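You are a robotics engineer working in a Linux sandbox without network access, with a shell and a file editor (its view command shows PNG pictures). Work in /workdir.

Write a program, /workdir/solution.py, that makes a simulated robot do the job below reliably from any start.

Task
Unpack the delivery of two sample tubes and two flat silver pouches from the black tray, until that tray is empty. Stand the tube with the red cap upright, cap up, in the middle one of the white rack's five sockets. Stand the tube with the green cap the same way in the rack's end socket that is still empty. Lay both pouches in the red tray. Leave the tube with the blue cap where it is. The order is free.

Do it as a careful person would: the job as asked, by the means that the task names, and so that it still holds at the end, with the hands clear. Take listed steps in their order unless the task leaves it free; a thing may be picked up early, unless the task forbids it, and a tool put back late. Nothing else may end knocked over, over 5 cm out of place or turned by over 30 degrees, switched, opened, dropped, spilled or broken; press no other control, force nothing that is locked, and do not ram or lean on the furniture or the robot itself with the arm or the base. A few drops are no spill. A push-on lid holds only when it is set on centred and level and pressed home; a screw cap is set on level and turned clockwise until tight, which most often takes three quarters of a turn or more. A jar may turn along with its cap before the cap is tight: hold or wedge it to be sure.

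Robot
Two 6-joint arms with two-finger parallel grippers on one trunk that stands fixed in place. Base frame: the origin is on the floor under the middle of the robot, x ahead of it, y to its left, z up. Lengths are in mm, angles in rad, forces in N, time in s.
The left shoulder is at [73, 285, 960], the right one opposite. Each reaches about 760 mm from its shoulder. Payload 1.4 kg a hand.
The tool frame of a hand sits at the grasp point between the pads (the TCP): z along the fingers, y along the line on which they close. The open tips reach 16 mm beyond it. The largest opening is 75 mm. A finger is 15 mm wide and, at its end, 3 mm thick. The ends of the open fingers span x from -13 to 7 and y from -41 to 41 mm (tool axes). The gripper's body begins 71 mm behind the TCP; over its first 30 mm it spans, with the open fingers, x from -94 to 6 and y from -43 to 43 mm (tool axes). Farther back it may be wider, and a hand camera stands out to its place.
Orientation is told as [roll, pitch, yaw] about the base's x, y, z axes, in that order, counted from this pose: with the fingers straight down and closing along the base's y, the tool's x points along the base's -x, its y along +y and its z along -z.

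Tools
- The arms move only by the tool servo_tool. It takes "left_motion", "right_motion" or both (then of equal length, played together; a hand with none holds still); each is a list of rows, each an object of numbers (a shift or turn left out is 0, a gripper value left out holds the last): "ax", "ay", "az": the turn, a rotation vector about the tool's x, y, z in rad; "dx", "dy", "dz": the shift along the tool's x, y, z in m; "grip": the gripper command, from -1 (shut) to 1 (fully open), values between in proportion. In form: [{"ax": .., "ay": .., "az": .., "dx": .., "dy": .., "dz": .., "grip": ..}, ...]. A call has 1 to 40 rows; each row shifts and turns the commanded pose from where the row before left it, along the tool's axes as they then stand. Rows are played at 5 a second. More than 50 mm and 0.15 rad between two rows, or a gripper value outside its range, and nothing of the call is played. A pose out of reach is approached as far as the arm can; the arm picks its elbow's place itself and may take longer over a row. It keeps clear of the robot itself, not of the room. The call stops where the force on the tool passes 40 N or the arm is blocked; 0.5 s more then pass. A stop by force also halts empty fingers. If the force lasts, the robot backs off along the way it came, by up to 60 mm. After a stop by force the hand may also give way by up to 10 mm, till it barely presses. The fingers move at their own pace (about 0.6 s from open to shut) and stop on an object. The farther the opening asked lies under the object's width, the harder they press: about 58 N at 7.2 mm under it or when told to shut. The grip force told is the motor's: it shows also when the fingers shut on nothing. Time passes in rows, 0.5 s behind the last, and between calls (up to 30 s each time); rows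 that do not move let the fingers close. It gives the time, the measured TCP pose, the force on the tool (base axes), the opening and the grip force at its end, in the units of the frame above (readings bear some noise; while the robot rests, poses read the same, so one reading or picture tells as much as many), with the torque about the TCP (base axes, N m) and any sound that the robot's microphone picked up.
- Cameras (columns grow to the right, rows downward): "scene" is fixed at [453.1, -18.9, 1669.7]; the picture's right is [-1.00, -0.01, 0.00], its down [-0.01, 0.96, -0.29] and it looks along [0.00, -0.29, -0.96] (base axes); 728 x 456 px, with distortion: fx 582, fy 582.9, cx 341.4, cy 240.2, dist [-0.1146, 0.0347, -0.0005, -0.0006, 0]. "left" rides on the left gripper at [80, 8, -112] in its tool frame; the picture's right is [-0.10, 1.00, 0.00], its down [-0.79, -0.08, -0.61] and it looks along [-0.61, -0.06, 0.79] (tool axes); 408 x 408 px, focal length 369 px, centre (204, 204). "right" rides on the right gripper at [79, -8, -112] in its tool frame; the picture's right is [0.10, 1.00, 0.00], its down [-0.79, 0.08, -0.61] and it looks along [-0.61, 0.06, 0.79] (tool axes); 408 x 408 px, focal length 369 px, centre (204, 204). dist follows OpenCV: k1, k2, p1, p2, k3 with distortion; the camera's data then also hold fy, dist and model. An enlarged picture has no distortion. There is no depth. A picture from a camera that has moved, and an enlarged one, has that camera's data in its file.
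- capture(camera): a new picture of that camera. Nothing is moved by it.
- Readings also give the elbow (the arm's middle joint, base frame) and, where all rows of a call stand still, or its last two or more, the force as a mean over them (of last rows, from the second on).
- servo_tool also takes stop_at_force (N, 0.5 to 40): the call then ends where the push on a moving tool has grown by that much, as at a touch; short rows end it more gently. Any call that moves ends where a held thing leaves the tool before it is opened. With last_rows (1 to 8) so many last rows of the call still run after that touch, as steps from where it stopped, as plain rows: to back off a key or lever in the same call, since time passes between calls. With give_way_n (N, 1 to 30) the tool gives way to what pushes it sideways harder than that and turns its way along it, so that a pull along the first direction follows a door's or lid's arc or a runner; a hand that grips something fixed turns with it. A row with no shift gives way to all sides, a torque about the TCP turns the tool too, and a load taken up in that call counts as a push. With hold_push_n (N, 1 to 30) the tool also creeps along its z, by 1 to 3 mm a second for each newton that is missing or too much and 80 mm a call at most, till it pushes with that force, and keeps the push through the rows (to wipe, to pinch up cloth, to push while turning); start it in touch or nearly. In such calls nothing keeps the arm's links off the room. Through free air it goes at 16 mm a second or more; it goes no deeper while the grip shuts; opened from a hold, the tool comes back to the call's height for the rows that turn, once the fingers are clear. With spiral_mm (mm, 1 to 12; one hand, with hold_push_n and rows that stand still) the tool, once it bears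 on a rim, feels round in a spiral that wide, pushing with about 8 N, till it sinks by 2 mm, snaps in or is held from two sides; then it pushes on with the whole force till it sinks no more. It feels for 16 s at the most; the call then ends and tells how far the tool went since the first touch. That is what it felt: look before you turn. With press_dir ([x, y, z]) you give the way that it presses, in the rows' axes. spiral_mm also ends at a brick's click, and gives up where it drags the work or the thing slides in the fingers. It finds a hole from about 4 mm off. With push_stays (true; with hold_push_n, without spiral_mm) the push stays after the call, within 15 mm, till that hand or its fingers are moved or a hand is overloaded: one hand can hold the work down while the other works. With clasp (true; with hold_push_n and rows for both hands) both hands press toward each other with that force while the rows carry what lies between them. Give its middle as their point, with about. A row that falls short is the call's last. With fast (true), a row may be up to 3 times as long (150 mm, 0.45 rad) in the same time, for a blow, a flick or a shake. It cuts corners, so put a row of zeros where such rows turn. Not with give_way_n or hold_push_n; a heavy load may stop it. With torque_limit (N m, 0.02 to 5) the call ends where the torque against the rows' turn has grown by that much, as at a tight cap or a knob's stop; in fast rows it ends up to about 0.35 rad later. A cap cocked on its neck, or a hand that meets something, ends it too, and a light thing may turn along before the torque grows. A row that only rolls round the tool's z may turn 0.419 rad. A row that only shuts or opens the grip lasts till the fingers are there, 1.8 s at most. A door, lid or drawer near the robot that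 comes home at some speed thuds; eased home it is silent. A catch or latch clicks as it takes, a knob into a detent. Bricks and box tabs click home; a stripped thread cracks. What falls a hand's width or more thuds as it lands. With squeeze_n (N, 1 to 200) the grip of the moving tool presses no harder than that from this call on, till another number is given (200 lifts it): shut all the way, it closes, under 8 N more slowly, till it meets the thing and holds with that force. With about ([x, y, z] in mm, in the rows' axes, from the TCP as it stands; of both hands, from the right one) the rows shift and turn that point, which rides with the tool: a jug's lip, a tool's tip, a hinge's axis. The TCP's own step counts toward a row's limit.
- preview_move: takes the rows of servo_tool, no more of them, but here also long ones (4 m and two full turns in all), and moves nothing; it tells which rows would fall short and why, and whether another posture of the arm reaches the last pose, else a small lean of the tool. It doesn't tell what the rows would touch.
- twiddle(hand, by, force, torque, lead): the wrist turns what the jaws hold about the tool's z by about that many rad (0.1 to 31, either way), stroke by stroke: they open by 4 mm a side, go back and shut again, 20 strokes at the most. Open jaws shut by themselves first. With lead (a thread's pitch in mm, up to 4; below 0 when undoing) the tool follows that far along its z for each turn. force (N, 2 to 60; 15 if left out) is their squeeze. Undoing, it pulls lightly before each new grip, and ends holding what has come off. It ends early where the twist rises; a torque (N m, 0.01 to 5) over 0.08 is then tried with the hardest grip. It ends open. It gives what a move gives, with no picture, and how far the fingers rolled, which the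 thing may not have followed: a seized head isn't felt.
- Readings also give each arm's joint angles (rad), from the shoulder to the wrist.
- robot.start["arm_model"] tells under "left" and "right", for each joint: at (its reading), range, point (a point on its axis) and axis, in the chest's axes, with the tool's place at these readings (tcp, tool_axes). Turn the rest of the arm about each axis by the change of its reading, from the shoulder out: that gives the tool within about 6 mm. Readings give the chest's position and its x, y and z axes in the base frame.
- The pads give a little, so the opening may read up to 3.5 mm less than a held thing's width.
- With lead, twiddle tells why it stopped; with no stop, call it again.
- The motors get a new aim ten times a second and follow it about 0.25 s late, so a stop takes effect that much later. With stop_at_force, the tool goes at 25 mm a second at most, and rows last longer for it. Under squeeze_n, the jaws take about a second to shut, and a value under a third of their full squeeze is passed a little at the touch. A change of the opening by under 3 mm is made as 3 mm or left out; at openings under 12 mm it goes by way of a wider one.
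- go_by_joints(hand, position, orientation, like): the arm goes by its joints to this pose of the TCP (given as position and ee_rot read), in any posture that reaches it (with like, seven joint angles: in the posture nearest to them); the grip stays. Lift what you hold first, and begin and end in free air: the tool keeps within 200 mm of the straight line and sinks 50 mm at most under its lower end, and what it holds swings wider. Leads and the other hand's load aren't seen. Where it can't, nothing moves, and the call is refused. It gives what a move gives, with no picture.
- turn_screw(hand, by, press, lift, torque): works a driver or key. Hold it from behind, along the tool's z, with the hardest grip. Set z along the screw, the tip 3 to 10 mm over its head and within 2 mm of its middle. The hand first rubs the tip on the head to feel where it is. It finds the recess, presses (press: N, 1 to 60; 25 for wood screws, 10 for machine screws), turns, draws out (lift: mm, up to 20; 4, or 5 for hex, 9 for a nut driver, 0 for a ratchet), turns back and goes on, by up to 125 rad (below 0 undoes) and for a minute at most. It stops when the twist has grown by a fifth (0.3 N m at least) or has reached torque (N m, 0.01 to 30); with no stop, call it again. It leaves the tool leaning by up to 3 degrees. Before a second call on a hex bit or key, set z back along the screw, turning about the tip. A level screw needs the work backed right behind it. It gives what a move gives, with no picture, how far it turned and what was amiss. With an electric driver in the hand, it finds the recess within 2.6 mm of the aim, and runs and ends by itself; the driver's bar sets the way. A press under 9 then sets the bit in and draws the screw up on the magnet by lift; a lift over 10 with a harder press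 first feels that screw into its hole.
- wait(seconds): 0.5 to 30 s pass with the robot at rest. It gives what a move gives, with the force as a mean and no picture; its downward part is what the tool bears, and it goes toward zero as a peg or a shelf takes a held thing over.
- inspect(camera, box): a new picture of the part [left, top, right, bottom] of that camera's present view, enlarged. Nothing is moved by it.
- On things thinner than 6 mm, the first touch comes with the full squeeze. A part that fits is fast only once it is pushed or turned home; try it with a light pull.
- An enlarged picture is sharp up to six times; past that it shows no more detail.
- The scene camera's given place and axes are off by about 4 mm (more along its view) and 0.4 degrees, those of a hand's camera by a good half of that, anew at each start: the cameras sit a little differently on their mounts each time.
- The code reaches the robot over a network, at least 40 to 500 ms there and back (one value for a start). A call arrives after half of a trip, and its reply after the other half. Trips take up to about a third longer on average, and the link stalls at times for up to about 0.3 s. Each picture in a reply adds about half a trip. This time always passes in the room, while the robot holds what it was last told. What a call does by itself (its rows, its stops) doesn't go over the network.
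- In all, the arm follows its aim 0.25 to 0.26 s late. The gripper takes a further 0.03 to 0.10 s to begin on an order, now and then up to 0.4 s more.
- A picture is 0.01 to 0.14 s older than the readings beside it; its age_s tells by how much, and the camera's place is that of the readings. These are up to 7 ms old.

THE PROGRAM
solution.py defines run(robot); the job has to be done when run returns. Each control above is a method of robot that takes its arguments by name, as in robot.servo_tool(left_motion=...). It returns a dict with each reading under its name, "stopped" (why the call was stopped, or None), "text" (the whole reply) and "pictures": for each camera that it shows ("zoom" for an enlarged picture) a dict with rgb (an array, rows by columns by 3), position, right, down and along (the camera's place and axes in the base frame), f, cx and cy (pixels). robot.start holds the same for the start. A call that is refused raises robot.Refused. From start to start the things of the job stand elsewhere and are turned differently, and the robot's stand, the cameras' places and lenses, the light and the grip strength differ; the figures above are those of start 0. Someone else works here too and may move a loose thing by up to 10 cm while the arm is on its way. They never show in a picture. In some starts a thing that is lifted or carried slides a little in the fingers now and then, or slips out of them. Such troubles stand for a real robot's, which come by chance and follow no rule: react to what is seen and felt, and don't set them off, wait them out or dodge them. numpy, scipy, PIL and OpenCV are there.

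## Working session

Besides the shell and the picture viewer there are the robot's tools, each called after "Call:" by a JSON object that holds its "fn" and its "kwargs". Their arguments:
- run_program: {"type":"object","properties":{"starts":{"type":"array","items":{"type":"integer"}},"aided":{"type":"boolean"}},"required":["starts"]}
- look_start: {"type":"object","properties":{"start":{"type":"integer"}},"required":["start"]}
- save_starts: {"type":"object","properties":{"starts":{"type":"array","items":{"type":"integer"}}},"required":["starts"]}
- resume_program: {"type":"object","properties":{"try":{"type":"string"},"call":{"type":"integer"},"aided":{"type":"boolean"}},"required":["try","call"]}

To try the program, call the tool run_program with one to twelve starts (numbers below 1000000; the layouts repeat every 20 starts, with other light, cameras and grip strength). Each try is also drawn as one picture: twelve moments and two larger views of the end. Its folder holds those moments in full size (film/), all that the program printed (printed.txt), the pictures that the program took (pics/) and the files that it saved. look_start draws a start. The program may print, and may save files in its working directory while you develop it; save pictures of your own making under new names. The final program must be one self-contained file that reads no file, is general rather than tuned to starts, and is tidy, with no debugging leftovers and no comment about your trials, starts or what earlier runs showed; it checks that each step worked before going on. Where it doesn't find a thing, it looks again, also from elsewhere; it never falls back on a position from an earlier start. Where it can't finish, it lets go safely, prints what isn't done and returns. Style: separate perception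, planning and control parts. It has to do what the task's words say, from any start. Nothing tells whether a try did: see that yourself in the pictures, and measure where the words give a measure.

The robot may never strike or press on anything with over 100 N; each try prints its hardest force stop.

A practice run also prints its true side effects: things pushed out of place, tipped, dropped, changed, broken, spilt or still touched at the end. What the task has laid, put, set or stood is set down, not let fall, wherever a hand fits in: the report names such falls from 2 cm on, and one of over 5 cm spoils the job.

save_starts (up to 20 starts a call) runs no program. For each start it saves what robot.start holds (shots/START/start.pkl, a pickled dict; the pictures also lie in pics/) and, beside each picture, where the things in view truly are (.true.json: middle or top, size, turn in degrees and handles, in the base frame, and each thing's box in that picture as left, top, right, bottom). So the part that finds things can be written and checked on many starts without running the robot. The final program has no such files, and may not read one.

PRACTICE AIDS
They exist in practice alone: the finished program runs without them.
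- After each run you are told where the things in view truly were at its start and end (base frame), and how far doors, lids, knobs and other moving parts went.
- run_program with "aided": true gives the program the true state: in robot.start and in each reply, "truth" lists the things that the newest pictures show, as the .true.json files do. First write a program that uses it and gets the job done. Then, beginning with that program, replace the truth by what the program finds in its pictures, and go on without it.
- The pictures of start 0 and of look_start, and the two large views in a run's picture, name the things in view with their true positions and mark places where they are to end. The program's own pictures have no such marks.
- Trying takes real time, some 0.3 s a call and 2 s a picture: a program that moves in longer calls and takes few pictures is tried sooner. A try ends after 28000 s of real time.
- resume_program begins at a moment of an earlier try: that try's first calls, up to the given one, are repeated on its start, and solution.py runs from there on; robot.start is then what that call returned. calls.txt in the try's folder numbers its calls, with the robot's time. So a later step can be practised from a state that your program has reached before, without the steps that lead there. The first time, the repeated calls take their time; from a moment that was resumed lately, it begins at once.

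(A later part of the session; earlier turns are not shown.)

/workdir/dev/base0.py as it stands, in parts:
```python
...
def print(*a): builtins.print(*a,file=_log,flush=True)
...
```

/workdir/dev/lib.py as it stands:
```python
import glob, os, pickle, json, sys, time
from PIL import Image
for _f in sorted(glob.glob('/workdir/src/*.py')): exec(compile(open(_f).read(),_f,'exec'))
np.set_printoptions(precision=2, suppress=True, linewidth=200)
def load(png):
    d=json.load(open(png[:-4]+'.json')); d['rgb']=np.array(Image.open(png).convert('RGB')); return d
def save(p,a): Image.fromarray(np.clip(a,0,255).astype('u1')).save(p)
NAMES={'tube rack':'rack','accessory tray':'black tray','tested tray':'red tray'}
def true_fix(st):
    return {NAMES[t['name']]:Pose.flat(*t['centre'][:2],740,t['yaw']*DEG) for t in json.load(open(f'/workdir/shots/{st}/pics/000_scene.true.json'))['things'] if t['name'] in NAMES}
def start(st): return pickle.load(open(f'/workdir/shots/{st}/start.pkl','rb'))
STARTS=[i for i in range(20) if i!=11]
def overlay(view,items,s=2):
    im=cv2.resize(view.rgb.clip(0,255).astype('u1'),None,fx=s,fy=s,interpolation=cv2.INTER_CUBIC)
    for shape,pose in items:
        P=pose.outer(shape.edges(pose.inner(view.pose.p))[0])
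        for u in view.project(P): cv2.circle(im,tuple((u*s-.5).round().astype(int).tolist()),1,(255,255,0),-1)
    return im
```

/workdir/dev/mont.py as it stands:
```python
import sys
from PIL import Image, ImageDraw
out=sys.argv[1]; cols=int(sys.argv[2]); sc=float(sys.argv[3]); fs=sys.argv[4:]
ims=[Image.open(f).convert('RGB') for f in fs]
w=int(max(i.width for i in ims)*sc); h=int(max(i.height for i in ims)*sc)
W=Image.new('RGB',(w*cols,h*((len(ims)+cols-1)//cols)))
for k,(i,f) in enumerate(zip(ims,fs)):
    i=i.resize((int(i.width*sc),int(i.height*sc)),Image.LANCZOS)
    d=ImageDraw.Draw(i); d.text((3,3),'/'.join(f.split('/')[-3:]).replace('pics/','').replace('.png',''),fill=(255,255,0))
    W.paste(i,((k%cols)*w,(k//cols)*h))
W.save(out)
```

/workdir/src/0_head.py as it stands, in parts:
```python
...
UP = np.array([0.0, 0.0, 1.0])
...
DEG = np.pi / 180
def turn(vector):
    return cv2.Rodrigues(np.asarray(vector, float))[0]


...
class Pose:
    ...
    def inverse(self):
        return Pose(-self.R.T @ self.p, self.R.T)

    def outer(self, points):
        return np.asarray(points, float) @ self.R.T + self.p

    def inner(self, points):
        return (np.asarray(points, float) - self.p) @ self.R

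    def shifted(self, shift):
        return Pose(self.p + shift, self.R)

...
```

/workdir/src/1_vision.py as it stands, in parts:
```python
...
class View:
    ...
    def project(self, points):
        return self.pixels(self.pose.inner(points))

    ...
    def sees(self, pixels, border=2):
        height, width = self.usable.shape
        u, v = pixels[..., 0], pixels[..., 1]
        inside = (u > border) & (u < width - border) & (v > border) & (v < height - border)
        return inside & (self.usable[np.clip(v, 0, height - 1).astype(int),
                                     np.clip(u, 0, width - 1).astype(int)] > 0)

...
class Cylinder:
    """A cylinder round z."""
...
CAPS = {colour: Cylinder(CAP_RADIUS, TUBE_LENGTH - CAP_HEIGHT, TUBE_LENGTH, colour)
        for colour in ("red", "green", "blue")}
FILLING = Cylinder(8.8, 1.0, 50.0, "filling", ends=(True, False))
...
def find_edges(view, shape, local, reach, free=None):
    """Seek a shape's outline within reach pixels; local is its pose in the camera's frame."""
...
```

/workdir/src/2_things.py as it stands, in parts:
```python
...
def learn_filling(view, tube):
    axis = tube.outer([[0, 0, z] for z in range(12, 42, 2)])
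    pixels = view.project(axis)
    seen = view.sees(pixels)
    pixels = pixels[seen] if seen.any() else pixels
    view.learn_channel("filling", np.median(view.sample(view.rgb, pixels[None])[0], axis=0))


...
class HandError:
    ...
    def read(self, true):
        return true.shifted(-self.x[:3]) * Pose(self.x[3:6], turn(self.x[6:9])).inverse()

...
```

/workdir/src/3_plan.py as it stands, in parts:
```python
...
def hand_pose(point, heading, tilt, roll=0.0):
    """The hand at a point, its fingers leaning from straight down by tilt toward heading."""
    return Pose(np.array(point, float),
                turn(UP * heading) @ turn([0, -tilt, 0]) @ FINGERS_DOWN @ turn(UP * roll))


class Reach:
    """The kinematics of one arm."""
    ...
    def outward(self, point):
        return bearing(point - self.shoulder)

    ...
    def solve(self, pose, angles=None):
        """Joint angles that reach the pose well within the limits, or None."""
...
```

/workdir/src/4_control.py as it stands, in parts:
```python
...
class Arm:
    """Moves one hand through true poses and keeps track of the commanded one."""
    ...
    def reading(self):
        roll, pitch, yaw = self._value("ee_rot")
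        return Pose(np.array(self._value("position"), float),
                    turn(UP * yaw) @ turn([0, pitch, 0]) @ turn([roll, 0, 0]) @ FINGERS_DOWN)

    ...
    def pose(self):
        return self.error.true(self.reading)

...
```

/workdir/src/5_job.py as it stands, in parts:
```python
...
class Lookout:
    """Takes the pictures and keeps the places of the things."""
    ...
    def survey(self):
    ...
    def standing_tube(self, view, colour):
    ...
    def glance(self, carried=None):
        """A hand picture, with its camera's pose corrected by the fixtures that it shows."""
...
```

```bash
cd /workdir && grep -a "out of reach" runs/007_start0/log.txt | head -3 | cut -c150-700; grep -a "out of reach" runs/007_start2/log.txt | head -4 | cut -c150-700; python3 - <<'E'
import pickle,numpy as np
np.set_printoptions(precision=2,suppress=True)
for st in (0,2):
    c=pickle.load(open(f'runs/007_start{st}/calls.pkl','rb'))
    print(c[0][2]['arm_model']['right']['range'])
    for i,(n,kw,r) in enumerate(c):
        if n=='servo_tool' and 11<i<25: print(st,i,r['right_position'],r['right_joint angles'])
E
python3 dev/mont.py /tmp/m.png 4 0.9 $(ls runs/007_start0/pics/*_right.png | sed -n 3,14p)
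```

```text
ht hand out of reach, approached as far as the arm can: row 4 (row 4: the arm can't take that pose from this posture; short by 7.0 mm and 0.0 rad)
10  right hand out of reach, approached as far as the arm can: row 1 (row 1: the arm can't take that pose from this posture; short by 11.0 mm and 0.017 rad)
ht hand out of reach, approached as far as the arm can: row 1 (row 1: the arm can't take that pose from this posture; short by 5.0 mm and 0.017 rad)
ght hand out of reach, approached as far as the arm can: row 4 (row 4: the arm can't take that pose from this posture; short by 3.0 mm and 0.0 rad)
ght hand out of reach, approached as far as the arm can: row 1 (row 1: the arm can't take that pose from this posture; short by 6.0 mm and 0.017 rad)
ght hand out of reach, approached as far as the arm can: row 1 (row 1: joint 4 at its end (1 is at the shoulder); short by 4.0 mm and 0.017 rad)
t hand out of reach, approached as far as the arm can: row 1 (row 1: the arm can't take that pose from this posture; short by 4.0 mm and 0.0 rad)
[[-2.58309, 3.01942], [-1.53589, 2.05949], [0.0, 0.0], [0.03491, 3.05433], [-1.53589, 1.53589], [0.03491, 3.10669], [-2.05949, 2.05949]]
0 12 [472.1, -403.0, 869.8] [-0.255, 0.461, 0.0, 1.705, 0.583, 1.557, 0.04]
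0 14 [583.5, -335.9, 875.7] [-0.075, 0.939, 0.0, 0.867, 0.993, 1.541, -0.03]
0 16 [610.1, -305.3, 862.1] [-0.016, 1.265, 0.0, 0.288, 1.267, 1.553, 0.016]
0 17 [619.6, -304.7, 870.2] [-0.016, 1.255, 0.0, 0.281, 1.234, 1.553, 0.021]
0 18 [610.7, -301.8, 853.1] [-0.01, 1.285, 0.0, 0.283, 1.258, 1.552, 0.024]
0 19 [622.9, -301.2, 880.1] [-0.009, 1.239, 0.0, 0.279, 1.229, 1.557, 0.026]
0 20 [610.4, -300.2, 854.4] [-0.007, 1.271, 0.0, 0.307, 1.25, 1.557, 0.026]
0 21 [613.4, -299.2, 854.1] [-0.005, 1.285, 0.0, 0.281, 1.25, 1.557, 0.031]
0 23 [608.6, -312.1, 887.4] [-0.031, 0.859, 0.0, 1.005, 0.775, 1.538, 0.003]
0 24 [604.5, -308.3, 850.8] [-0.021, 1.176, 0.0, 0.508, 1.15, 1.559, 0.019]
[[-2.58309, 3.01942], [-1.53589, 2.05949], [0.0, 0.0], [0.03491, 3.05433], [-1.53589, 1.53589], [0.03491, 3.10669], [-2.05949, 2.05949]]
2 12 [430.4, -409.7, 870.5] [-0.284, 0.489, 0.0, 1.639, 0.822, 1.569, -0.04]
2 14 [541.6, -340.2, 875.8] [-0.075, 0.925, 0.0, 0.883, 1.152, 1.567, -0.11]
2 16 [580.9, -303.1, 876.1] [0.002, 1.22, 0.0, 0.312, 1.386, 1.58, -0.047]
2 17 [577.1, -300.6, 858.6] [0.007, 1.246, 0.0, 0.332, 1.377, 1.583, -0.044]
2 18 [578.0, -300.6, 859.7] [0.007, 1.246, 0.0, 0.326, 1.377, 1.583, -0.044]
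2 19 [576.9, -298.8, 858.0] [0.01, 1.241, 0.0, 0.346, 1.37, 1.587, -0.044]
2 20 [575.9, -298.7, 858.3] [0.01, 1.237, 0.0, 0.349, 1.372, 1.587, -0.04]
2 21 [577.6, -298.8, 858.4] [0.01, 1.262, 0.0, 0.3, 1.391, 1.587, -0.04]
2 23 [577.6, -298.7, 858.7] [0.01, 1.246, 0.0, 0.328, 1.377, 1.587, -0.04]
2 24 [577.3, -299.0, 858.4] [0.01, 1.248, 0.0, 0.33, 1.377, 1.587, -0.04]
```

View /tmp/m.png

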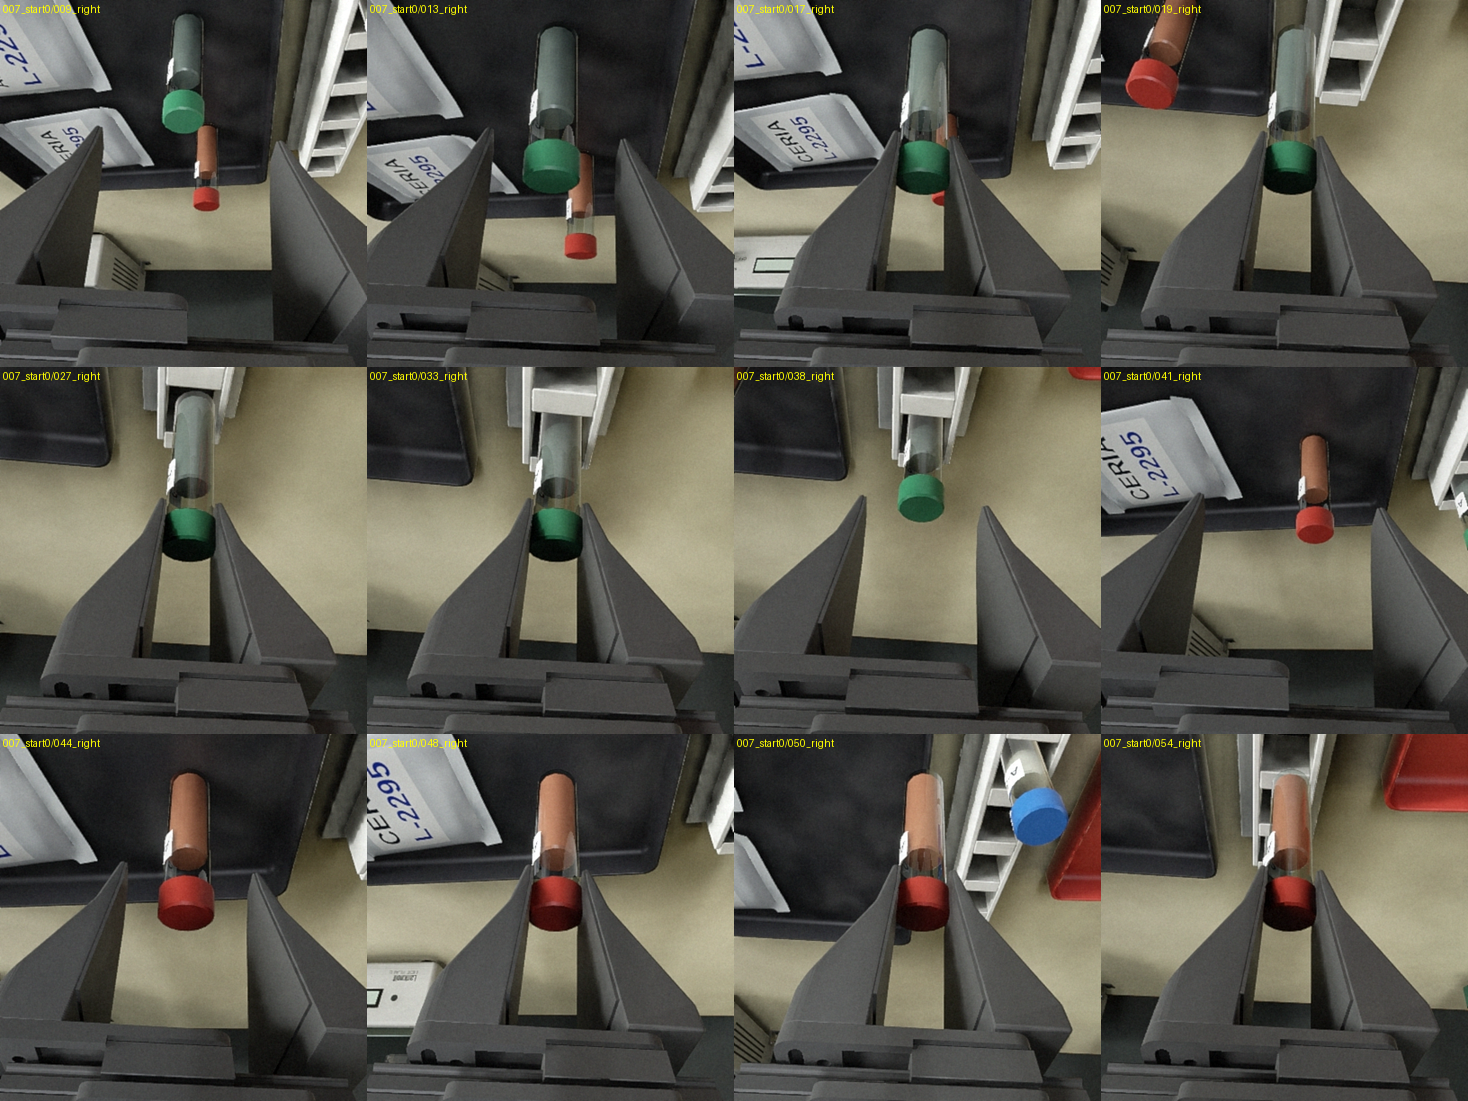

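```bash
cd /workdir && cat >> dev/lib.py <<'E'
class Replay:
    """Feeds the recorded replies of a run back."""
    def __init__(self, run):
        self.calls = pickle.load(open(f'/workdir/runs/{run}/calls.pkl','rb')); self.start = self.calls[0][2]; self.i = 0
    def __getattr__(self, name):
        def call(**kw):
            self.i += 1; assert self.calls[self.i][0] == name, (self.i, name, self.calls[self.i][0]); return self.calls[self.i][2]
        return call
def glances(run):
    """Replays the looks of a run: yields (index, view, tool, seen, lookout, truth)."""
    r = Replay(run); arm = Arm(r,'right'); lk = Lookout(r,arm)
    for i,(name,kw,rep) in enumerate(r.calls):
        if i == 0: continue
        if name == 'capture':
            r.i = i-1
            if kw['camera']=='scene':
                if lk.bench is None: lk.survey()
            else:
                v,tool,seen = lk.glance(); yield i,v,tool,seen,lk,rep.get('truth')
        elif 'right_position' in rep: arm.reply = rep
E
python3 - <<'E'
exec(open('/workdir/dev/lib.py').read())
ims=[]
for run,idx,col in (('007_start0',(7,10),'green'),('007_start0',(33,36),'red'),('007_start2',(7,10),'green')):
    for i,v,tool,seen,lk,tr in glances(run):
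        if i in idx:
            t=lk.standing_tube(v,col)
            print(i,t.p,lk.tubes[col].p,[x for x in tr if 'suspension' in x['name']][0])
            if i==idx[1]:
                im=overlay(v,[(CAPS[col],t),(FILLING,t),(Cylinder(10,0,74,None),t)],4)
                u=v.project(t.outer(UP*50))*4
                ims.append(im[0:900,int(u[0])-180:int(u[0])+180])
save('/tmp/m.png',np.hstack(ims))
E
```

```text
7 [ 484.47 -414.82  749.86] [ 486.32 -414.99  749.66] {'name': 'suspension tube', 'centre': [600.0, -410.0, 786.0], 'size': [22.0, 22.0, 85.0], 'yaw': 0.0, 'tilt': 0, 'foot_top_z': [744.0, 829.0]}
10 [ 483.98 -415.26  749.42] [ 486.32 -414.99  749.66] {'name': 'suspension tube', 'centre': [600.0, -410.0, 786.0], 'size': [22.0, 22.0, 85.0], 'yaw': 0.0, 'tilt': 0, 'foot_top_z': [744.0, 829.0]}
33 [ 604.33 -415.59  749.97] [ 606.36 -414.16  749.66] {'name': 'suspension tube', 'centre': [600.0, -410.0, 786.0], 'size': [22.0, 22.0, 85.0], 'yaw': 0.0, 'tilt': 0, 'foot_top_z': [744.0, 829.0]}
36 [ 604.98 -415.11  749.51] [ 606.36 -414.16  749.66] {'name': 'suspension tube', 'centre': [600.0, -410.0, 786.0], 'size': [22.0, 22.0, 85.0], 'yaw': 0.0, 'tilt': 0, 'foot_top_z': [744.0, 829.0]}
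7 [ 432.73 -412.35  746.82] [ 433.97 -411.31  746.39] {'name': 'suspension tube', 'centre': [550.0, -410.0, 786.0], 'size': [22.0, 22.0, 85.0], 'yaw': 0.0, 'tilt': 0, 'foot_top_z': [744.0, 829.0]}
10 [ 431.7  -412.38  747.19] [ 433.97 -411.31  746.39] {'name': 'suspension tube', 'centre': [550.0, -410.0, 786.0], 'size': [22.0, 22.0, 85.0], 'yaw': 0.0, 'tilt': 0, 'foot_top_z': [744.0, 829.0]}
```

View /tmp/m.png

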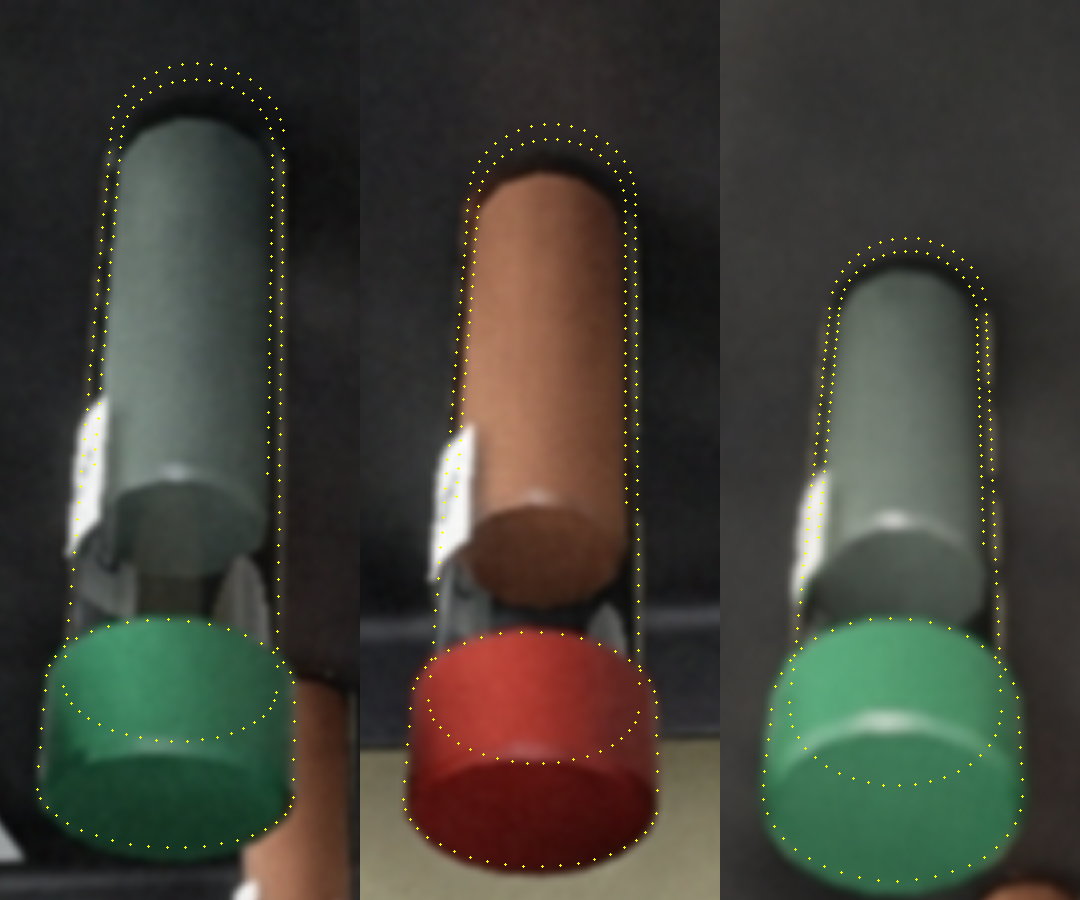

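```bash
cd /workdir && python3 - <<'E'
exec(open('/workdir/dev/lib.py').read())
from scipy.optimize import least_squares
groups=[]
for run,idx,col in (('007_start0',(5,7,10),'green'),('007_start0',(5,7,10,33,36),'red'),('007_start2',(5,7,10),'green'),('007_start2',(5,7,10),'red'),('007_start6',(5,7,10),'green'),('007_start6',(5,7,10),'red'),('007_start9',(5,7,10),'green'),('007_start9',(5,7,10),'red')):
    vs=[]
    for i,v,tool,seen,lk,tr in glances(run):
        if i>max(idx): break
        if i in idx and v.sees(v.project(lk.tubes[col].outer([[0,0,0],[0,0,80]])),15).all():
            if col=='red' and i==10 and run=='007_start0': continue
            vs.append(v); t=lk.tubes[col]
    groups.append((col,t,vs)); print(run,col,len(vs))
def shapes(x,col): return [Cylinder(x[0],x[1],x[2],col),Cylinder(x[3],x[4],50,'filling',(True,False))]
x=np.r_[11.6,74,85,8.8,4,np.zeros(2*len(groups))]
for it,reach in enumerate((8,6,4,3,3)):
    data=[]
    for g,(col,t,vs) in enumerate(groups):
        for v in vs:
            tp=t.shifted(np.r_[x[5+2*g:7+2*g],0]); learn_filling(v,tp)
            for k,s in enumerate(shapes(x,col)):
                e=find_edges(v,s,v.pose.inverse()*tp,reach); data.append((g,v,k,e,t))
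    x0=x.copy()
    def res(x):
        out=[]
        for g,v,k,e,t in data:
            P=e.points.copy()
            if not len(P): continue
            if k==0:
                P[:,:2]*=x[0]/x0[0]; P[:,2]=x[1]+(P[:,2]-x0[1])*(x[2]-x[1])/(x0[2]-x0[1])
            else:
                P[:,:2]*=x[3]/x0[3]; P[:,2]+=x[4]-x0[4]
            W=t.shifted(np.r_[x[5+2*g:7+2*g],0]).outer(P)
            out.append(((v.project(W)-e.found)*e.normals).sum(1)*e.weights)
        return np.concatenate(out+[x[5:]*3])
    r=least_squares(res,x,loss='cauchy',f_scale=reach/4); x=r.x
    print(x[:5],x[5:],np.median(np.abs(r.fun)))
E
```

```text
007_start0 green 2
007_start0 red 3
007_start2 green 3
007_start2 red 1
007_start6 green 0
007_start6 red 0
007_start9 green 1
007_start9 red 1
[11.79 69.64 82.7   9.22  0.66] [ 3.47 -1.06  4.06 -1.83  2.5  -1.73  4.39 -2.18  0.   -0.   -0.    0.    3.37 -0.91  6.17 -1.29] 0.6808769203828824
[11.87 69.4  82.52  8.88 -0.2 ] [ 3.77 -1.19  4.31 -1.89  2.59 -2.02  4.89 -2.2  -0.   -0.   -0.   -0.    3.68 -1.12  6.56 -1.39] 0.624831937832074
[11.8  70.12 83.13  8.67  0.65] [ 2.87 -1.06  3.3  -1.77  1.88 -2.    3.82 -2.07 -0.    0.    0.   -0.    2.8  -1.21  4.8  -1.41] 0.5625015194384361
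[11.8  70.09 83.12  8.66  0.56] [ 2.94 -1.12  3.32 -1.75  1.9  -2.05  3.85 -2.11 -0.   -0.   -0.   -0.    2.78 -1.21  4.9  -1.46] 0.5420259399526315
[11.78 70.19 83.21  8.64  0.72] [ 2.8  -1.1   3.16 -1.73  1.8  -2.03  3.68 -2.08  0.   -0.    0.   -0.    2.65 -1.2   4.65 -1.45] 0.5461113160187622
```

```bash
cd /workdir && for s in 6 9; do grep -a -v "mv " runs/007_start$s/log.txt | cut -c1-250 | sed -n 4,20p; done; python3 dev/mont.py /tmp/m.png 5 0.7 $(ls runs/007_start6/pics/*_right.png | sed -n 2,6p) $(ls runs/007_start9/pics/*_right.png | sed -n 2,6p)
```

```text
[3s #2] survey bench=736.31 fixtures={black tray:<[ 485.7 -545.8  736.3] yaw0.1 z[ 0.   0.  57.3]>, red tray:<[ 455.6 -179.9  736.3] yaw2.4 z[ 0.   0.  57.3]>, rack:<[ 484.9 -346.3  736.3] yaw0.1 z[ 0.   0.  57.3]>} tubes={red:<[ 545.3 -455.5  740.3]
[8s #4] glance good=True x=[-1.9  1.1 -1.1  0.9  0.4  0.1] r=[-0.  -4.3  2.4] seen={black tray:(1.00, 47), red tray:(0.81, 31), rack:(1.00, 260)}
[8s #4] plan tilt=16.00
[11s #6] glance good=True x=[-4.6 -1.1  0.2 -0.8  0.   0.5] r=[-0.  -4.3  2.4] seen={black tray:(1.00, 44), red tray:(0.00, 0), rack:(0.73, 158)}
[11s #6] cap green tube=<[ 423.8 -455.5  740.6] yaw0.0 z[ 0.   0.  57.3]> share=0.74
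[14s #9] glance good=True x=[-4.7 -2.6 -0.8 -1.   0.2  0.6] r=[-0.  -4.3  2.4] seen={black tray:(1.00, 41), red tray:(0.00, 0), rack:(0.88, 32)}
[14s #9] cap green tube=<[ 423.5 -455.3  740.5] yaw0.0 z[ 0.   0.  57.3]> share=0.74
[18s #10] held held=<[21.   1.2 73. ] yaw155.9 z[-15.8  -0.  -55.1]>
[19s #12] glance good=True x=[-4.8 -3.1 -1.6 -1.2  0.3  0.7] r=[-0.2 -4.2  2.5] seen={black tray:(1.00, 59), red tray:(0.00, 0), rack:(0.51, 113)}
[19s #12] held held=<[18.1  0.3 72.3] yaw156.2 z[-13.3   0.2 -55.7]> shares=[1.0, 0.94] sd=[0.7, 0.37, 0.94, 0.01, 0.01]
[22s #14] glance good=True x=[-6.7 -1.5 -2.  -2.2  1.1  0.9] r=[ 0.  -4.1  2.5] seen={black tray:(1.00, 29), red tray:(0.00, 0), rack:(0.94, 110)}
[22s #14] held held=<[18.5  0.9 72.2] yaw156.1 z[-13.5  -0.5 -55.7]> shares=[1.0, 0.9] sd=[0.63, 0.32, 0.85, 0.01, 0.01]
[28s #20] glance good=True x=[-2.2  0.7  4.3 -3.5 -0.5  4.7] r=[-0.  -4.4  2.3] seen={black tray:(1.00, 19), red tray:(0.00, 0), rack:(1.00, 28)}
[28s #20] held held=<[30.1 -0.7 64.7] yaw155.5 z[-19.3   0.1 -54. ]> shares=[1.0, 0.61] sd=[0.65, 0.36, 0.9, 0.01, 0.02]
[36s #28] glance good=True x=[-3.8  0.3  2.  -3.3 -0.3  3.3] r=[ 0.1 -4.7  2.3] seen={black tray:(0.42, 24), red tray:(0.00, 0), rack:(0.98, 46)}
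[36s #28] in foot=[ 569.2 -348.2  780.3] socket=[ 565.2 -346.2  776.3] held=<[27.1 -1.1 65.9] yaw155.9 z[-17.2   0.3 -54.7]> shares=[1.0, 0.5]
[39s #29] down foot=[ 601.5 -350.   775.5]
[6s #3] survey bench=736.95 fixtures={black tray:<[ 539.3 -457.7  737. ] yaw-0.1 z[ 0.   0.  57.3]>, red tray:<[ 476.  -109.5  737. ] yaw-90.6 z[ 0.   0.  57.3]>, rack:<[ 539.1 -256.4  737. ] yaw-0.1 z[ 0.   0.  57.3]>} tubes={red:<[ 599.  -365.9  74
[12s #5] glance good=True x=[-1.  -6.2  2.5  0.6 -2.7 -0.8] r=[ 0.8 -3.3 -3.8] seen={black tray:(1.00, 46), red tray:(0.74, 35), rack:(0.82, 252)}
[12s #5] plan tilt=26.00
[15s #7] glance good=True x=[-1.7 -5.8  2.9  0.5 -3.2 -1. ] r=[ 0.4 -3.4 -4. ] seen={black tray:(0.99, 60), red tray:(0.00, 0), rack:(0.83, 166)}
[15s #7] cap green tube=<[ 477.5 -366.5  740.9] yaw0.0 z[ 0.   0.  57.3]> share=0.76
[21s #12] glance good=True x=[-1.7 -6.   3.3  0.3 -3.1 -1. ] r=[ 0.3 -3.4 -4. ] seen={black tray:(1.00, 32), red tray:(0.00, 0), rack:(0.77, 114)}
[21s #12] cap green tube=<[ 477.2 -366.9  740.9] yaw0.0 z[ 0.   0.  57.3]> share=0.58
[24s #13] held held=<[33.  -0.1 70.4] yaw170.1 z[-24.9   0.1 -51.6]>
[26s #15] glance good=True x=[-2.5 -6.6  2.7  0.1 -3.3 -1. ] r=[ 0.3 -3.3 -3.9] seen={black tray:(1.00, 56), red tray:(0.00, 0), rack:(0.86, 181)}
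[26s #15] held held=<[29.4  0.  69.3] yaw170.5 z[-21.2   0.2 -53.2]> shares=[1.0, 0.72] sd=[0.66, 0.4, 0.92, 0.01, 0.01]
[28s #17] glance good=True x=[-3.1 -6.9  2.   0.2 -3.  -1. ] r=[ 0.4 -3.3 -3.9] seen={black tray:(0.87, 21), red tray:(0.00, 0), rack:(0.93, 92)}
[28s #17] held held=<[29.6  0.1 69.6] yaw170.5 z[-21.6   0.3 -53.1]> shares=[1.0, 0.84] sd=[0.6, 0.34, 0.84, 0.01, 0.01]
[32s #21] glance good=True x=[-3.4 -6.4  2.4  0.  -3.  -0.8] r=[ 0.4 -3.3 -3.9] seen={black tray:(1.00, 20), red tray:(0.00, 0), rack:(0.76, 38)}
[32s #21] held held=<[29.4  0.5 69.9] yaw170.4 z[-21.6   0.  -53.1]> shares=[1.0, 0.74] sd=[0.61, 0.34, 0.85, 0.01, 0.01]
[36s #25] glance good=True x=[-7.5 -7.7  1.5 -0.3 -2.7  1.4] r=[ 0.3 -3.6 -4. ] seen={black tray:(1.00, 30), red tray:(0.00, 0), rack:(0.36, 68)}
[36s #25] in foot=[ 589.8 -277.1  752.6] socket=[ 619.2 -257.5  777. ] held=<[33.4  0.2 65.6] yaw170.1 z[-22.9  -0.3 -52.5]> shares=[1.0, 0.58]
[38s #26] down foot=[ 589.9 -276.8  745.1]
```

View /tmp/m.png

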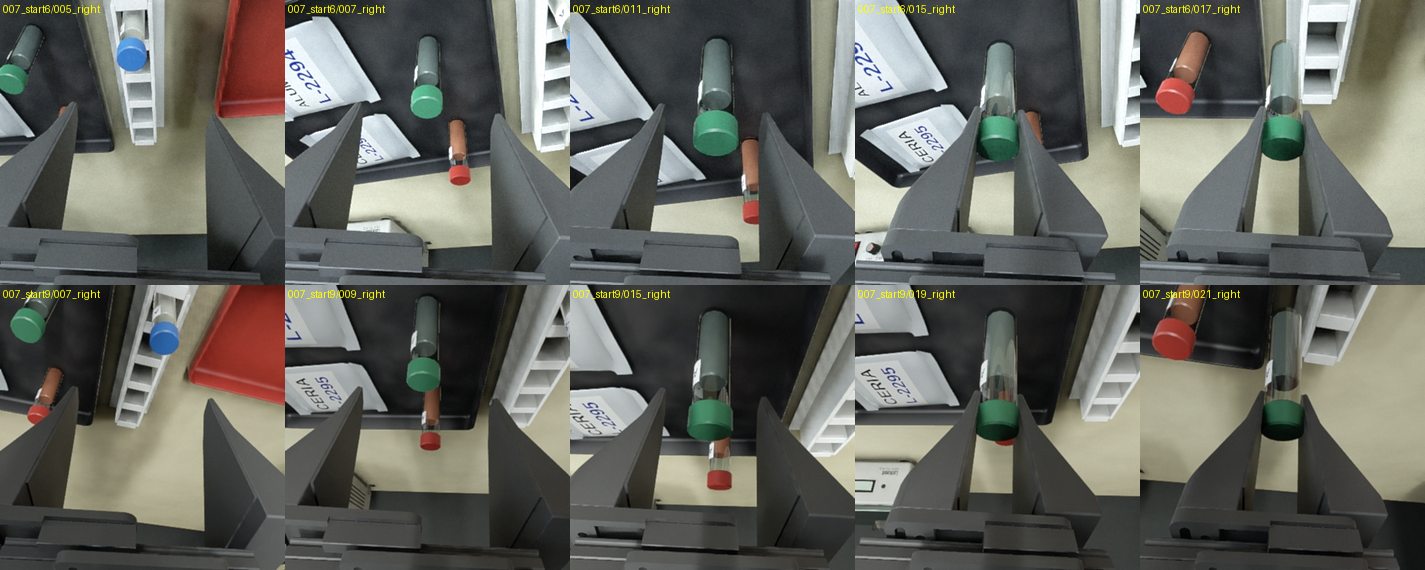

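```bash
cd /workdir && python3 - <<'E'
exec(open('/workdir/dev/lib.py').read())
from scipy.optimize import least_squares
groups=[]
for run,idx,col in (('007_start0',(5,7,10),'green'),('007_start0',(5,7,33,36),'red'),('007_start2',(5,7,10),'green'),('007_start2',(5,7,13,15),'red'),('007_start6',(4,6,9),'green'),('007_start6',(4,6,14),'red'),('007_start9',(5,7,12),'green'),('007_start9',(5,7,17),'red')):
    vs=[]
    for i,v,tool,seen,lk,tr in glances(run):
        if i>max(idx): break
        if i in idx and v.sees(v.project(lk.tubes[col].outer([[0,0,0],[0,0,80]])),15).all():
            vs.append(v); t=lk.tubes[col]
    groups.append((col,t,vs)); print(run,col,len(vs))
def shapes(x,col): return [Cylinder(x[0],x[1],x[2],col),Cylinder(x[3],x[4],50,'filling',(True,False))]
for fix in (0,100):
  x=np.r_[11.8,72,85,8.7,2.5,np.zeros(2*len(groups))]
  for it,reach in enumerate((8,6,4,3,3)):
    data=[]
    for g,(col,t,vs) in enumerate(groups):
        for v in vs:
            tp=t.shifted(np.r_[x[5+2*g:7+2*g],0]); learn_filling(v,tp)
            for k,s in enumerate(shapes(x,col)):
                e=find_edges(v,s,v.pose.inverse()*tp,reach); data.append((g,v,k,e,t))
    x0=x.copy()
    def res(x):
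        out=[]
        for g,v,k,e,t in data:
            P=e.points.copy()
            if not len(P): continue
            if k==0:
                P[:,:2]*=x[0]/x0[0]; P[:,2]=x[1]+(P[:,2]-x0[1])*(x[2]-x[1])/(x0[2]-x0[1])
            else:
                P[:,:2]*=x[3]/x0[3]; P[:,2]+=x[4]-x0[4]
            W=t.shifted(np.r_[x[5+2*g:7+2*g],0]).outer(P)
            m=((v.project(W)-e.found)*e.normals).sum(1)*e.weights
            out.append(np.sign(m)*np.sqrt(np.log1p((m/reach*4)**2)+1e-12))
        return np.concatenate(out+[x[5:],[(x[2]-85)*fix]])
    r=least_squares(res,x); x=r.x
  print(x[:5],x[5:],r.cost)
R=Reach(start(0),'right')
for p in ((630,-300,875),(630,-250,875),(630,-350,875),(630,-350,820),(580,-350,875),(550,-350,875),(610,-460,875)):
    p=np.array(p,float); out=[]
    for tilt in (14,18,22,26,30,34,38):
        q=R.solve(hand_pose(p,R.outward(p),tilt*DEG)); out.append(None if q is None else round(q[2],2))
    print(p,out)
E
```

```text
007_start0 green 2
007_start0 red 3
007_start2 green 3
007_start2 red 2
007_start6 green 3
007_start6 red 2
007_start9 green 2
007_start9 red 1
[11.65 71.87 84.78  8.58  3.15] [ 0.65 -0.66  0.83 -1.57  0.39 -1.7   0.67 -1.54  0.91 -0.85  0.51 -0.99  0.93 -1.1   0.84 -1.24] 854.0330665536356
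[11.6  72.02 85.    8.56  3.41] [ 0.39 -0.6   0.56 -1.54  0.23 -1.65  0.49 -1.47  0.72 -0.79  0.34 -0.91  0.68 -1.08  0.46 -1.21] 855.2592236703704
[ 630. -300.  875.] [None, None, None, np.float64(0.62), np.float64(0.88), np.float64(1.07), np.float64(1.22)]
[ 630. -250.  875.] [None, None, None, np.float64(0.58), np.float64(0.86), np.float64(1.05), np.float64(1.2)]
[ 630. -350.  875.] [None, None, None, np.float64(0.58), np.float64(0.86), np.float64(1.05), np.float64(1.2)]
[ 630. -350.  820.] [None, None, None, np.float64(0.81), np.float64(1.01), np.float64(1.17), np.float64(1.3)]
[ 580. -350.  875.] [None, np.float64(0.81), np.float64(1.01), np.float64(1.17), np.float64(1.31), np.float64(1.43), np.float64(1.54)]
[ 550. -350.  875.] [np.float64(0.95), np.float64(1.12), np.float64(1.26), np.float64(1.39), np.float64(1.51), np.float64(1.61), np.float64(1.71)]
[ 610. -460.  875.] [None, None, None, np.float64(0.56), np.float64(0.85), np.float64(1.04), np.float64(1.19)]
```

```bash
cd /workdir && sed -i 's/^TUBE_LENGTH, CAP_HEIGHT, CAP_RADIUS = .*/TUBE_LENGTH, CAP_HEIGHT, CAP_RADIUS = 85.0, 13.0, 11.6/; s/^FILLING = .*/FILLING = Cylinder(8.55, 3.3, 50.0, "filling", ends=(True, False))/' src/1_vision.py && python3 - <<'E'
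exec(open('/workdir/dev/lib.py').read())
Reach.LEAST_ELBOW=0.2
np.set_printoptions(precision=1,suppress=True,linewidth=200,sign=' ')
for run in ('007_start0','007_start2','007_start6','007_start9'):
    r=Replay(run); arm=Arm(r,'right'); aim=arm.reading; R=arm.reach; qprev=R.solve(aim); print(run)
    for i,(n,kw,rep) in enumerate(r.calls):
        if n!='servo_tool' or 'right_motion' not in kw: continue
        if 'out of reach' in rep['text']: break
        qs=[qprev]
        for row in kw['right_motion']:
            aim=aim*Pose(np.array([row['dx'],row['dy'],row['dz']])*1000,turn([row['ax'],row['ay'],row['az']])); qs.append(R.solve(aim,qs[-1]))
        arm.reply=rep; qm=R.solve(arm.reading,qs[-1])
        qs=np.array(qs); k=max(0,len(qs)-5)
        print(f'{i:3d}','last move',(qs[-1]-qs[k])*1000,'\terr',(qm-qs[-1])*1000, '\t',arm.reading.p-aim.p); qprev=qs[-1]
E
```

```text
007_start0
  2 last move [-149.7  -19.2   -8.6   -5.3   -2.9   68.1] 	err [-0.9  9.7  5.2  4.7 -1.  -6.5] 	 [-1.7  1.5 -3.2]
  4 last move [ 113.2  196.4 -215.     3.7   -9.3  -73.9] 	err [-2.5 -5.3 -0.4  4.1 -1.9  5.4] 	 [-0.7 -0.4  2. ]
  6 last move [-202.2  -79.4  290.7 -369.   -24.3   25.2] 	err [ 2.2  9.3 -0.4  3.1  7.1 -1.7] 	 [-1.4 -0.  -3.6]
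  8 last move [  -0.    52.3   51.1 -103.4   -0.    -0. ] 	err [-0.1 -9.7 -8.9 14.6 -1.6 -4.5] 	 [ 1.  -0.2  5.6]
  9 last move [  0.1  10.4   7.9 -14.5   1.6   4.5] 	err [ 0.4 -9.3 -7.9 11.2 -0.5 -4.8] 	 [ 1.5 -0.3  5.3]
 11 last move [ 0.  0.  0.  0.  0.  0.] 	err [ 0.6 -9.6 -6.   9.7  1.8 -1.9] 	 [ 1.2 -0.4  5. ]
 12 last move [  2.  -59.6 -80.3 137.7   0.1  -1.8] 	err [-0.8 13.8  9.8 -4.8  1.1  2. ] 	 [-3.3  0.4 -8.2]
 14 last move [  63.8  243.1 -427.3  213.4  -10.8  -37.9] 	err [-2.8 -3.1 -4.5  6.   1.6  6. ] 	 [-0.2 -1.5  2.7]
007_start2
  2 last move [-117.1  -61.5   65.2  -35.4   -0.9   98. ] 	err [  8.7  11.1 -11.2   6.8   2.    0. ] 	 [ 2.1  0.2  0.5]
  4 last move [ 148.8  167.9 -133.4  -51.3   -7.   -65.7] 	err [ -3.4 -11.4   8.1   4.7  -0.6   6.6] 	 [-3.1 -0.8  1.6]
  6 last move [-168.    76.3   13.6  -90.4   -3.8  -18.5] 	err [ 3.7 -8.8  1.1  7.   3.1  2.1] 	 [-1.   1.2  2.7]
  8 last move [   0.    48.4   54.4 -102.7    0.     0. ] 	err [  4.1 -11.6   0.2   1.    3.7  -0.1] 	 [ 1.4  0.6  4.3]
  9 last move [-4.1 12.4 -1.2 -0.8 -3.7  0.1] 	err [  2.3 -11.5   0.9  -0.2   6.1   0.8] 	 [ 1.2 -0.5  4. ]
 11 last move [ 0.  0.  0.  0.  0.  0.] 	err [  2.2 -12.7   4.7  -4.8   5.6  -1.2] 	 [ 1.1 -0.5  3.6]
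 12 last move [  2.  -54.5 -82.9 131.    2.   -0.7] 	err [ 1.5 14.4 13.7 -7.4  1.9  1.9] 	 [-3.6  1.4 -8.7]
 14 last move [  62.7  192.3 -332.5  154.5   -1.6  -33.5] 	err [ -5.4 -12.2   7.5  -4.7  -1.3   3.2] 	 [ 0.2 -2.2  3.7]
007_start6
  1 last move [-157.8   34.7  -83.4   12.6   -4.9   60.7] 	err [ 5.  -6.7 15.6 -7.3  3.8 -0.6] 	 [-1.2  1.9 -2.5]
  3 last move [ 158.9  170.6 -115.7  -74.5   -5.7  -58.9] 	err [-1.8 -7.7  9.9  8.3 -2.1  4.6] 	 [-4.6  0.4 -0.1]
  5 last move [-177.9  118.9  -58.5  -57.1    3.2  -18.3] 	err [  5.4 -12.9  15.2  -1.    2.5  10. ] 	 [-2.6  3.3  0.8]
  7 last move [  -0.    46.5   54.5 -101.    -0.    -0. ] 	err [-0.5 -7.6 -9.8 10.5 -0.7 -0.5] 	 [ 1.7 -0.8  5.1]
  8 last move [  0.5   8.3   8.8 -10.3   0.7   0.5] 	err [ -1.1 -12.4  -1.8   2.5  -1.5  -1.3] 	 [ 1.5 -0.9  5.1]
 10 last move [ 0.  0.  0.  0.  0.  0.] 	err [-0.  -6.6  0.2 -0.3  0.3  1.8] 	 [ 0.8 -0.3  2.5]
 11 last move [  1.8 -51.9 -88.4 136.4   0.    1.4] 	err [-0.5 22.6  2.6 -1.6  0.  -0.1] 	 [-2.3  0.7 -9.2]
 13 last move [  85.6  198.9 -338.2  156.9   -7.7  -40.3] 	err [ -2.9 -17.4  22.1  -8.2   1.    8.5] 	 [-2.2 -0.9  2.5]Traceback (most recent call last):
  File "<stdin>", line 13, in <module>
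ValueError: setting an array element with a sequence. The requested array has an inhomogeneous shape after 1 dimensions. The detected shape was (5,) + inhomogeneous part.
```

```bash
cd /workdir && python3 - <<'E'
exec(open('/workdir/dev/lib.py').read())
R=Reach(start(0),'right')
print(R.tool.inner(R.points)); print(R.axes@R.tool.R)
im=Image.open('runs/007_start0/film.png'); print(im.size)
E
ls runs/007_start0/film; python3 dev/mont.py /tmp/m.png 2 1 $(ls runs/007_start0/film/* | sed -n '4p;7p;13p;14p')
```

```text
[[ 223.58   81.58   46.6 ]
 [ 204.36   75.96    5.7 ]
 [ 196.18   74.93 -258.2 ]
 [ -44.16    0.48 -240.33]
 [ -81.76  -11.7  -166.34]
 [ -44.     -0.01 -131.04]]
[[-0.    0.01 -1.  ]
 [-0.3   0.96  0.01]
 [-0.3   0.96  0.01]
 [-0.3   0.96  0.01]
 [ 0.96  0.3  -0.  ]
 [-0.   -0.    1.  ]]
(1280, 1000)
00_0s.png
01_6s.png
02_12s.png
03_17s.png
04_24s.png
05_35s.png
06_41s.png
07_54s.png
08_61s.png
09_67s.png
10_74s.png
11_75s.png
```

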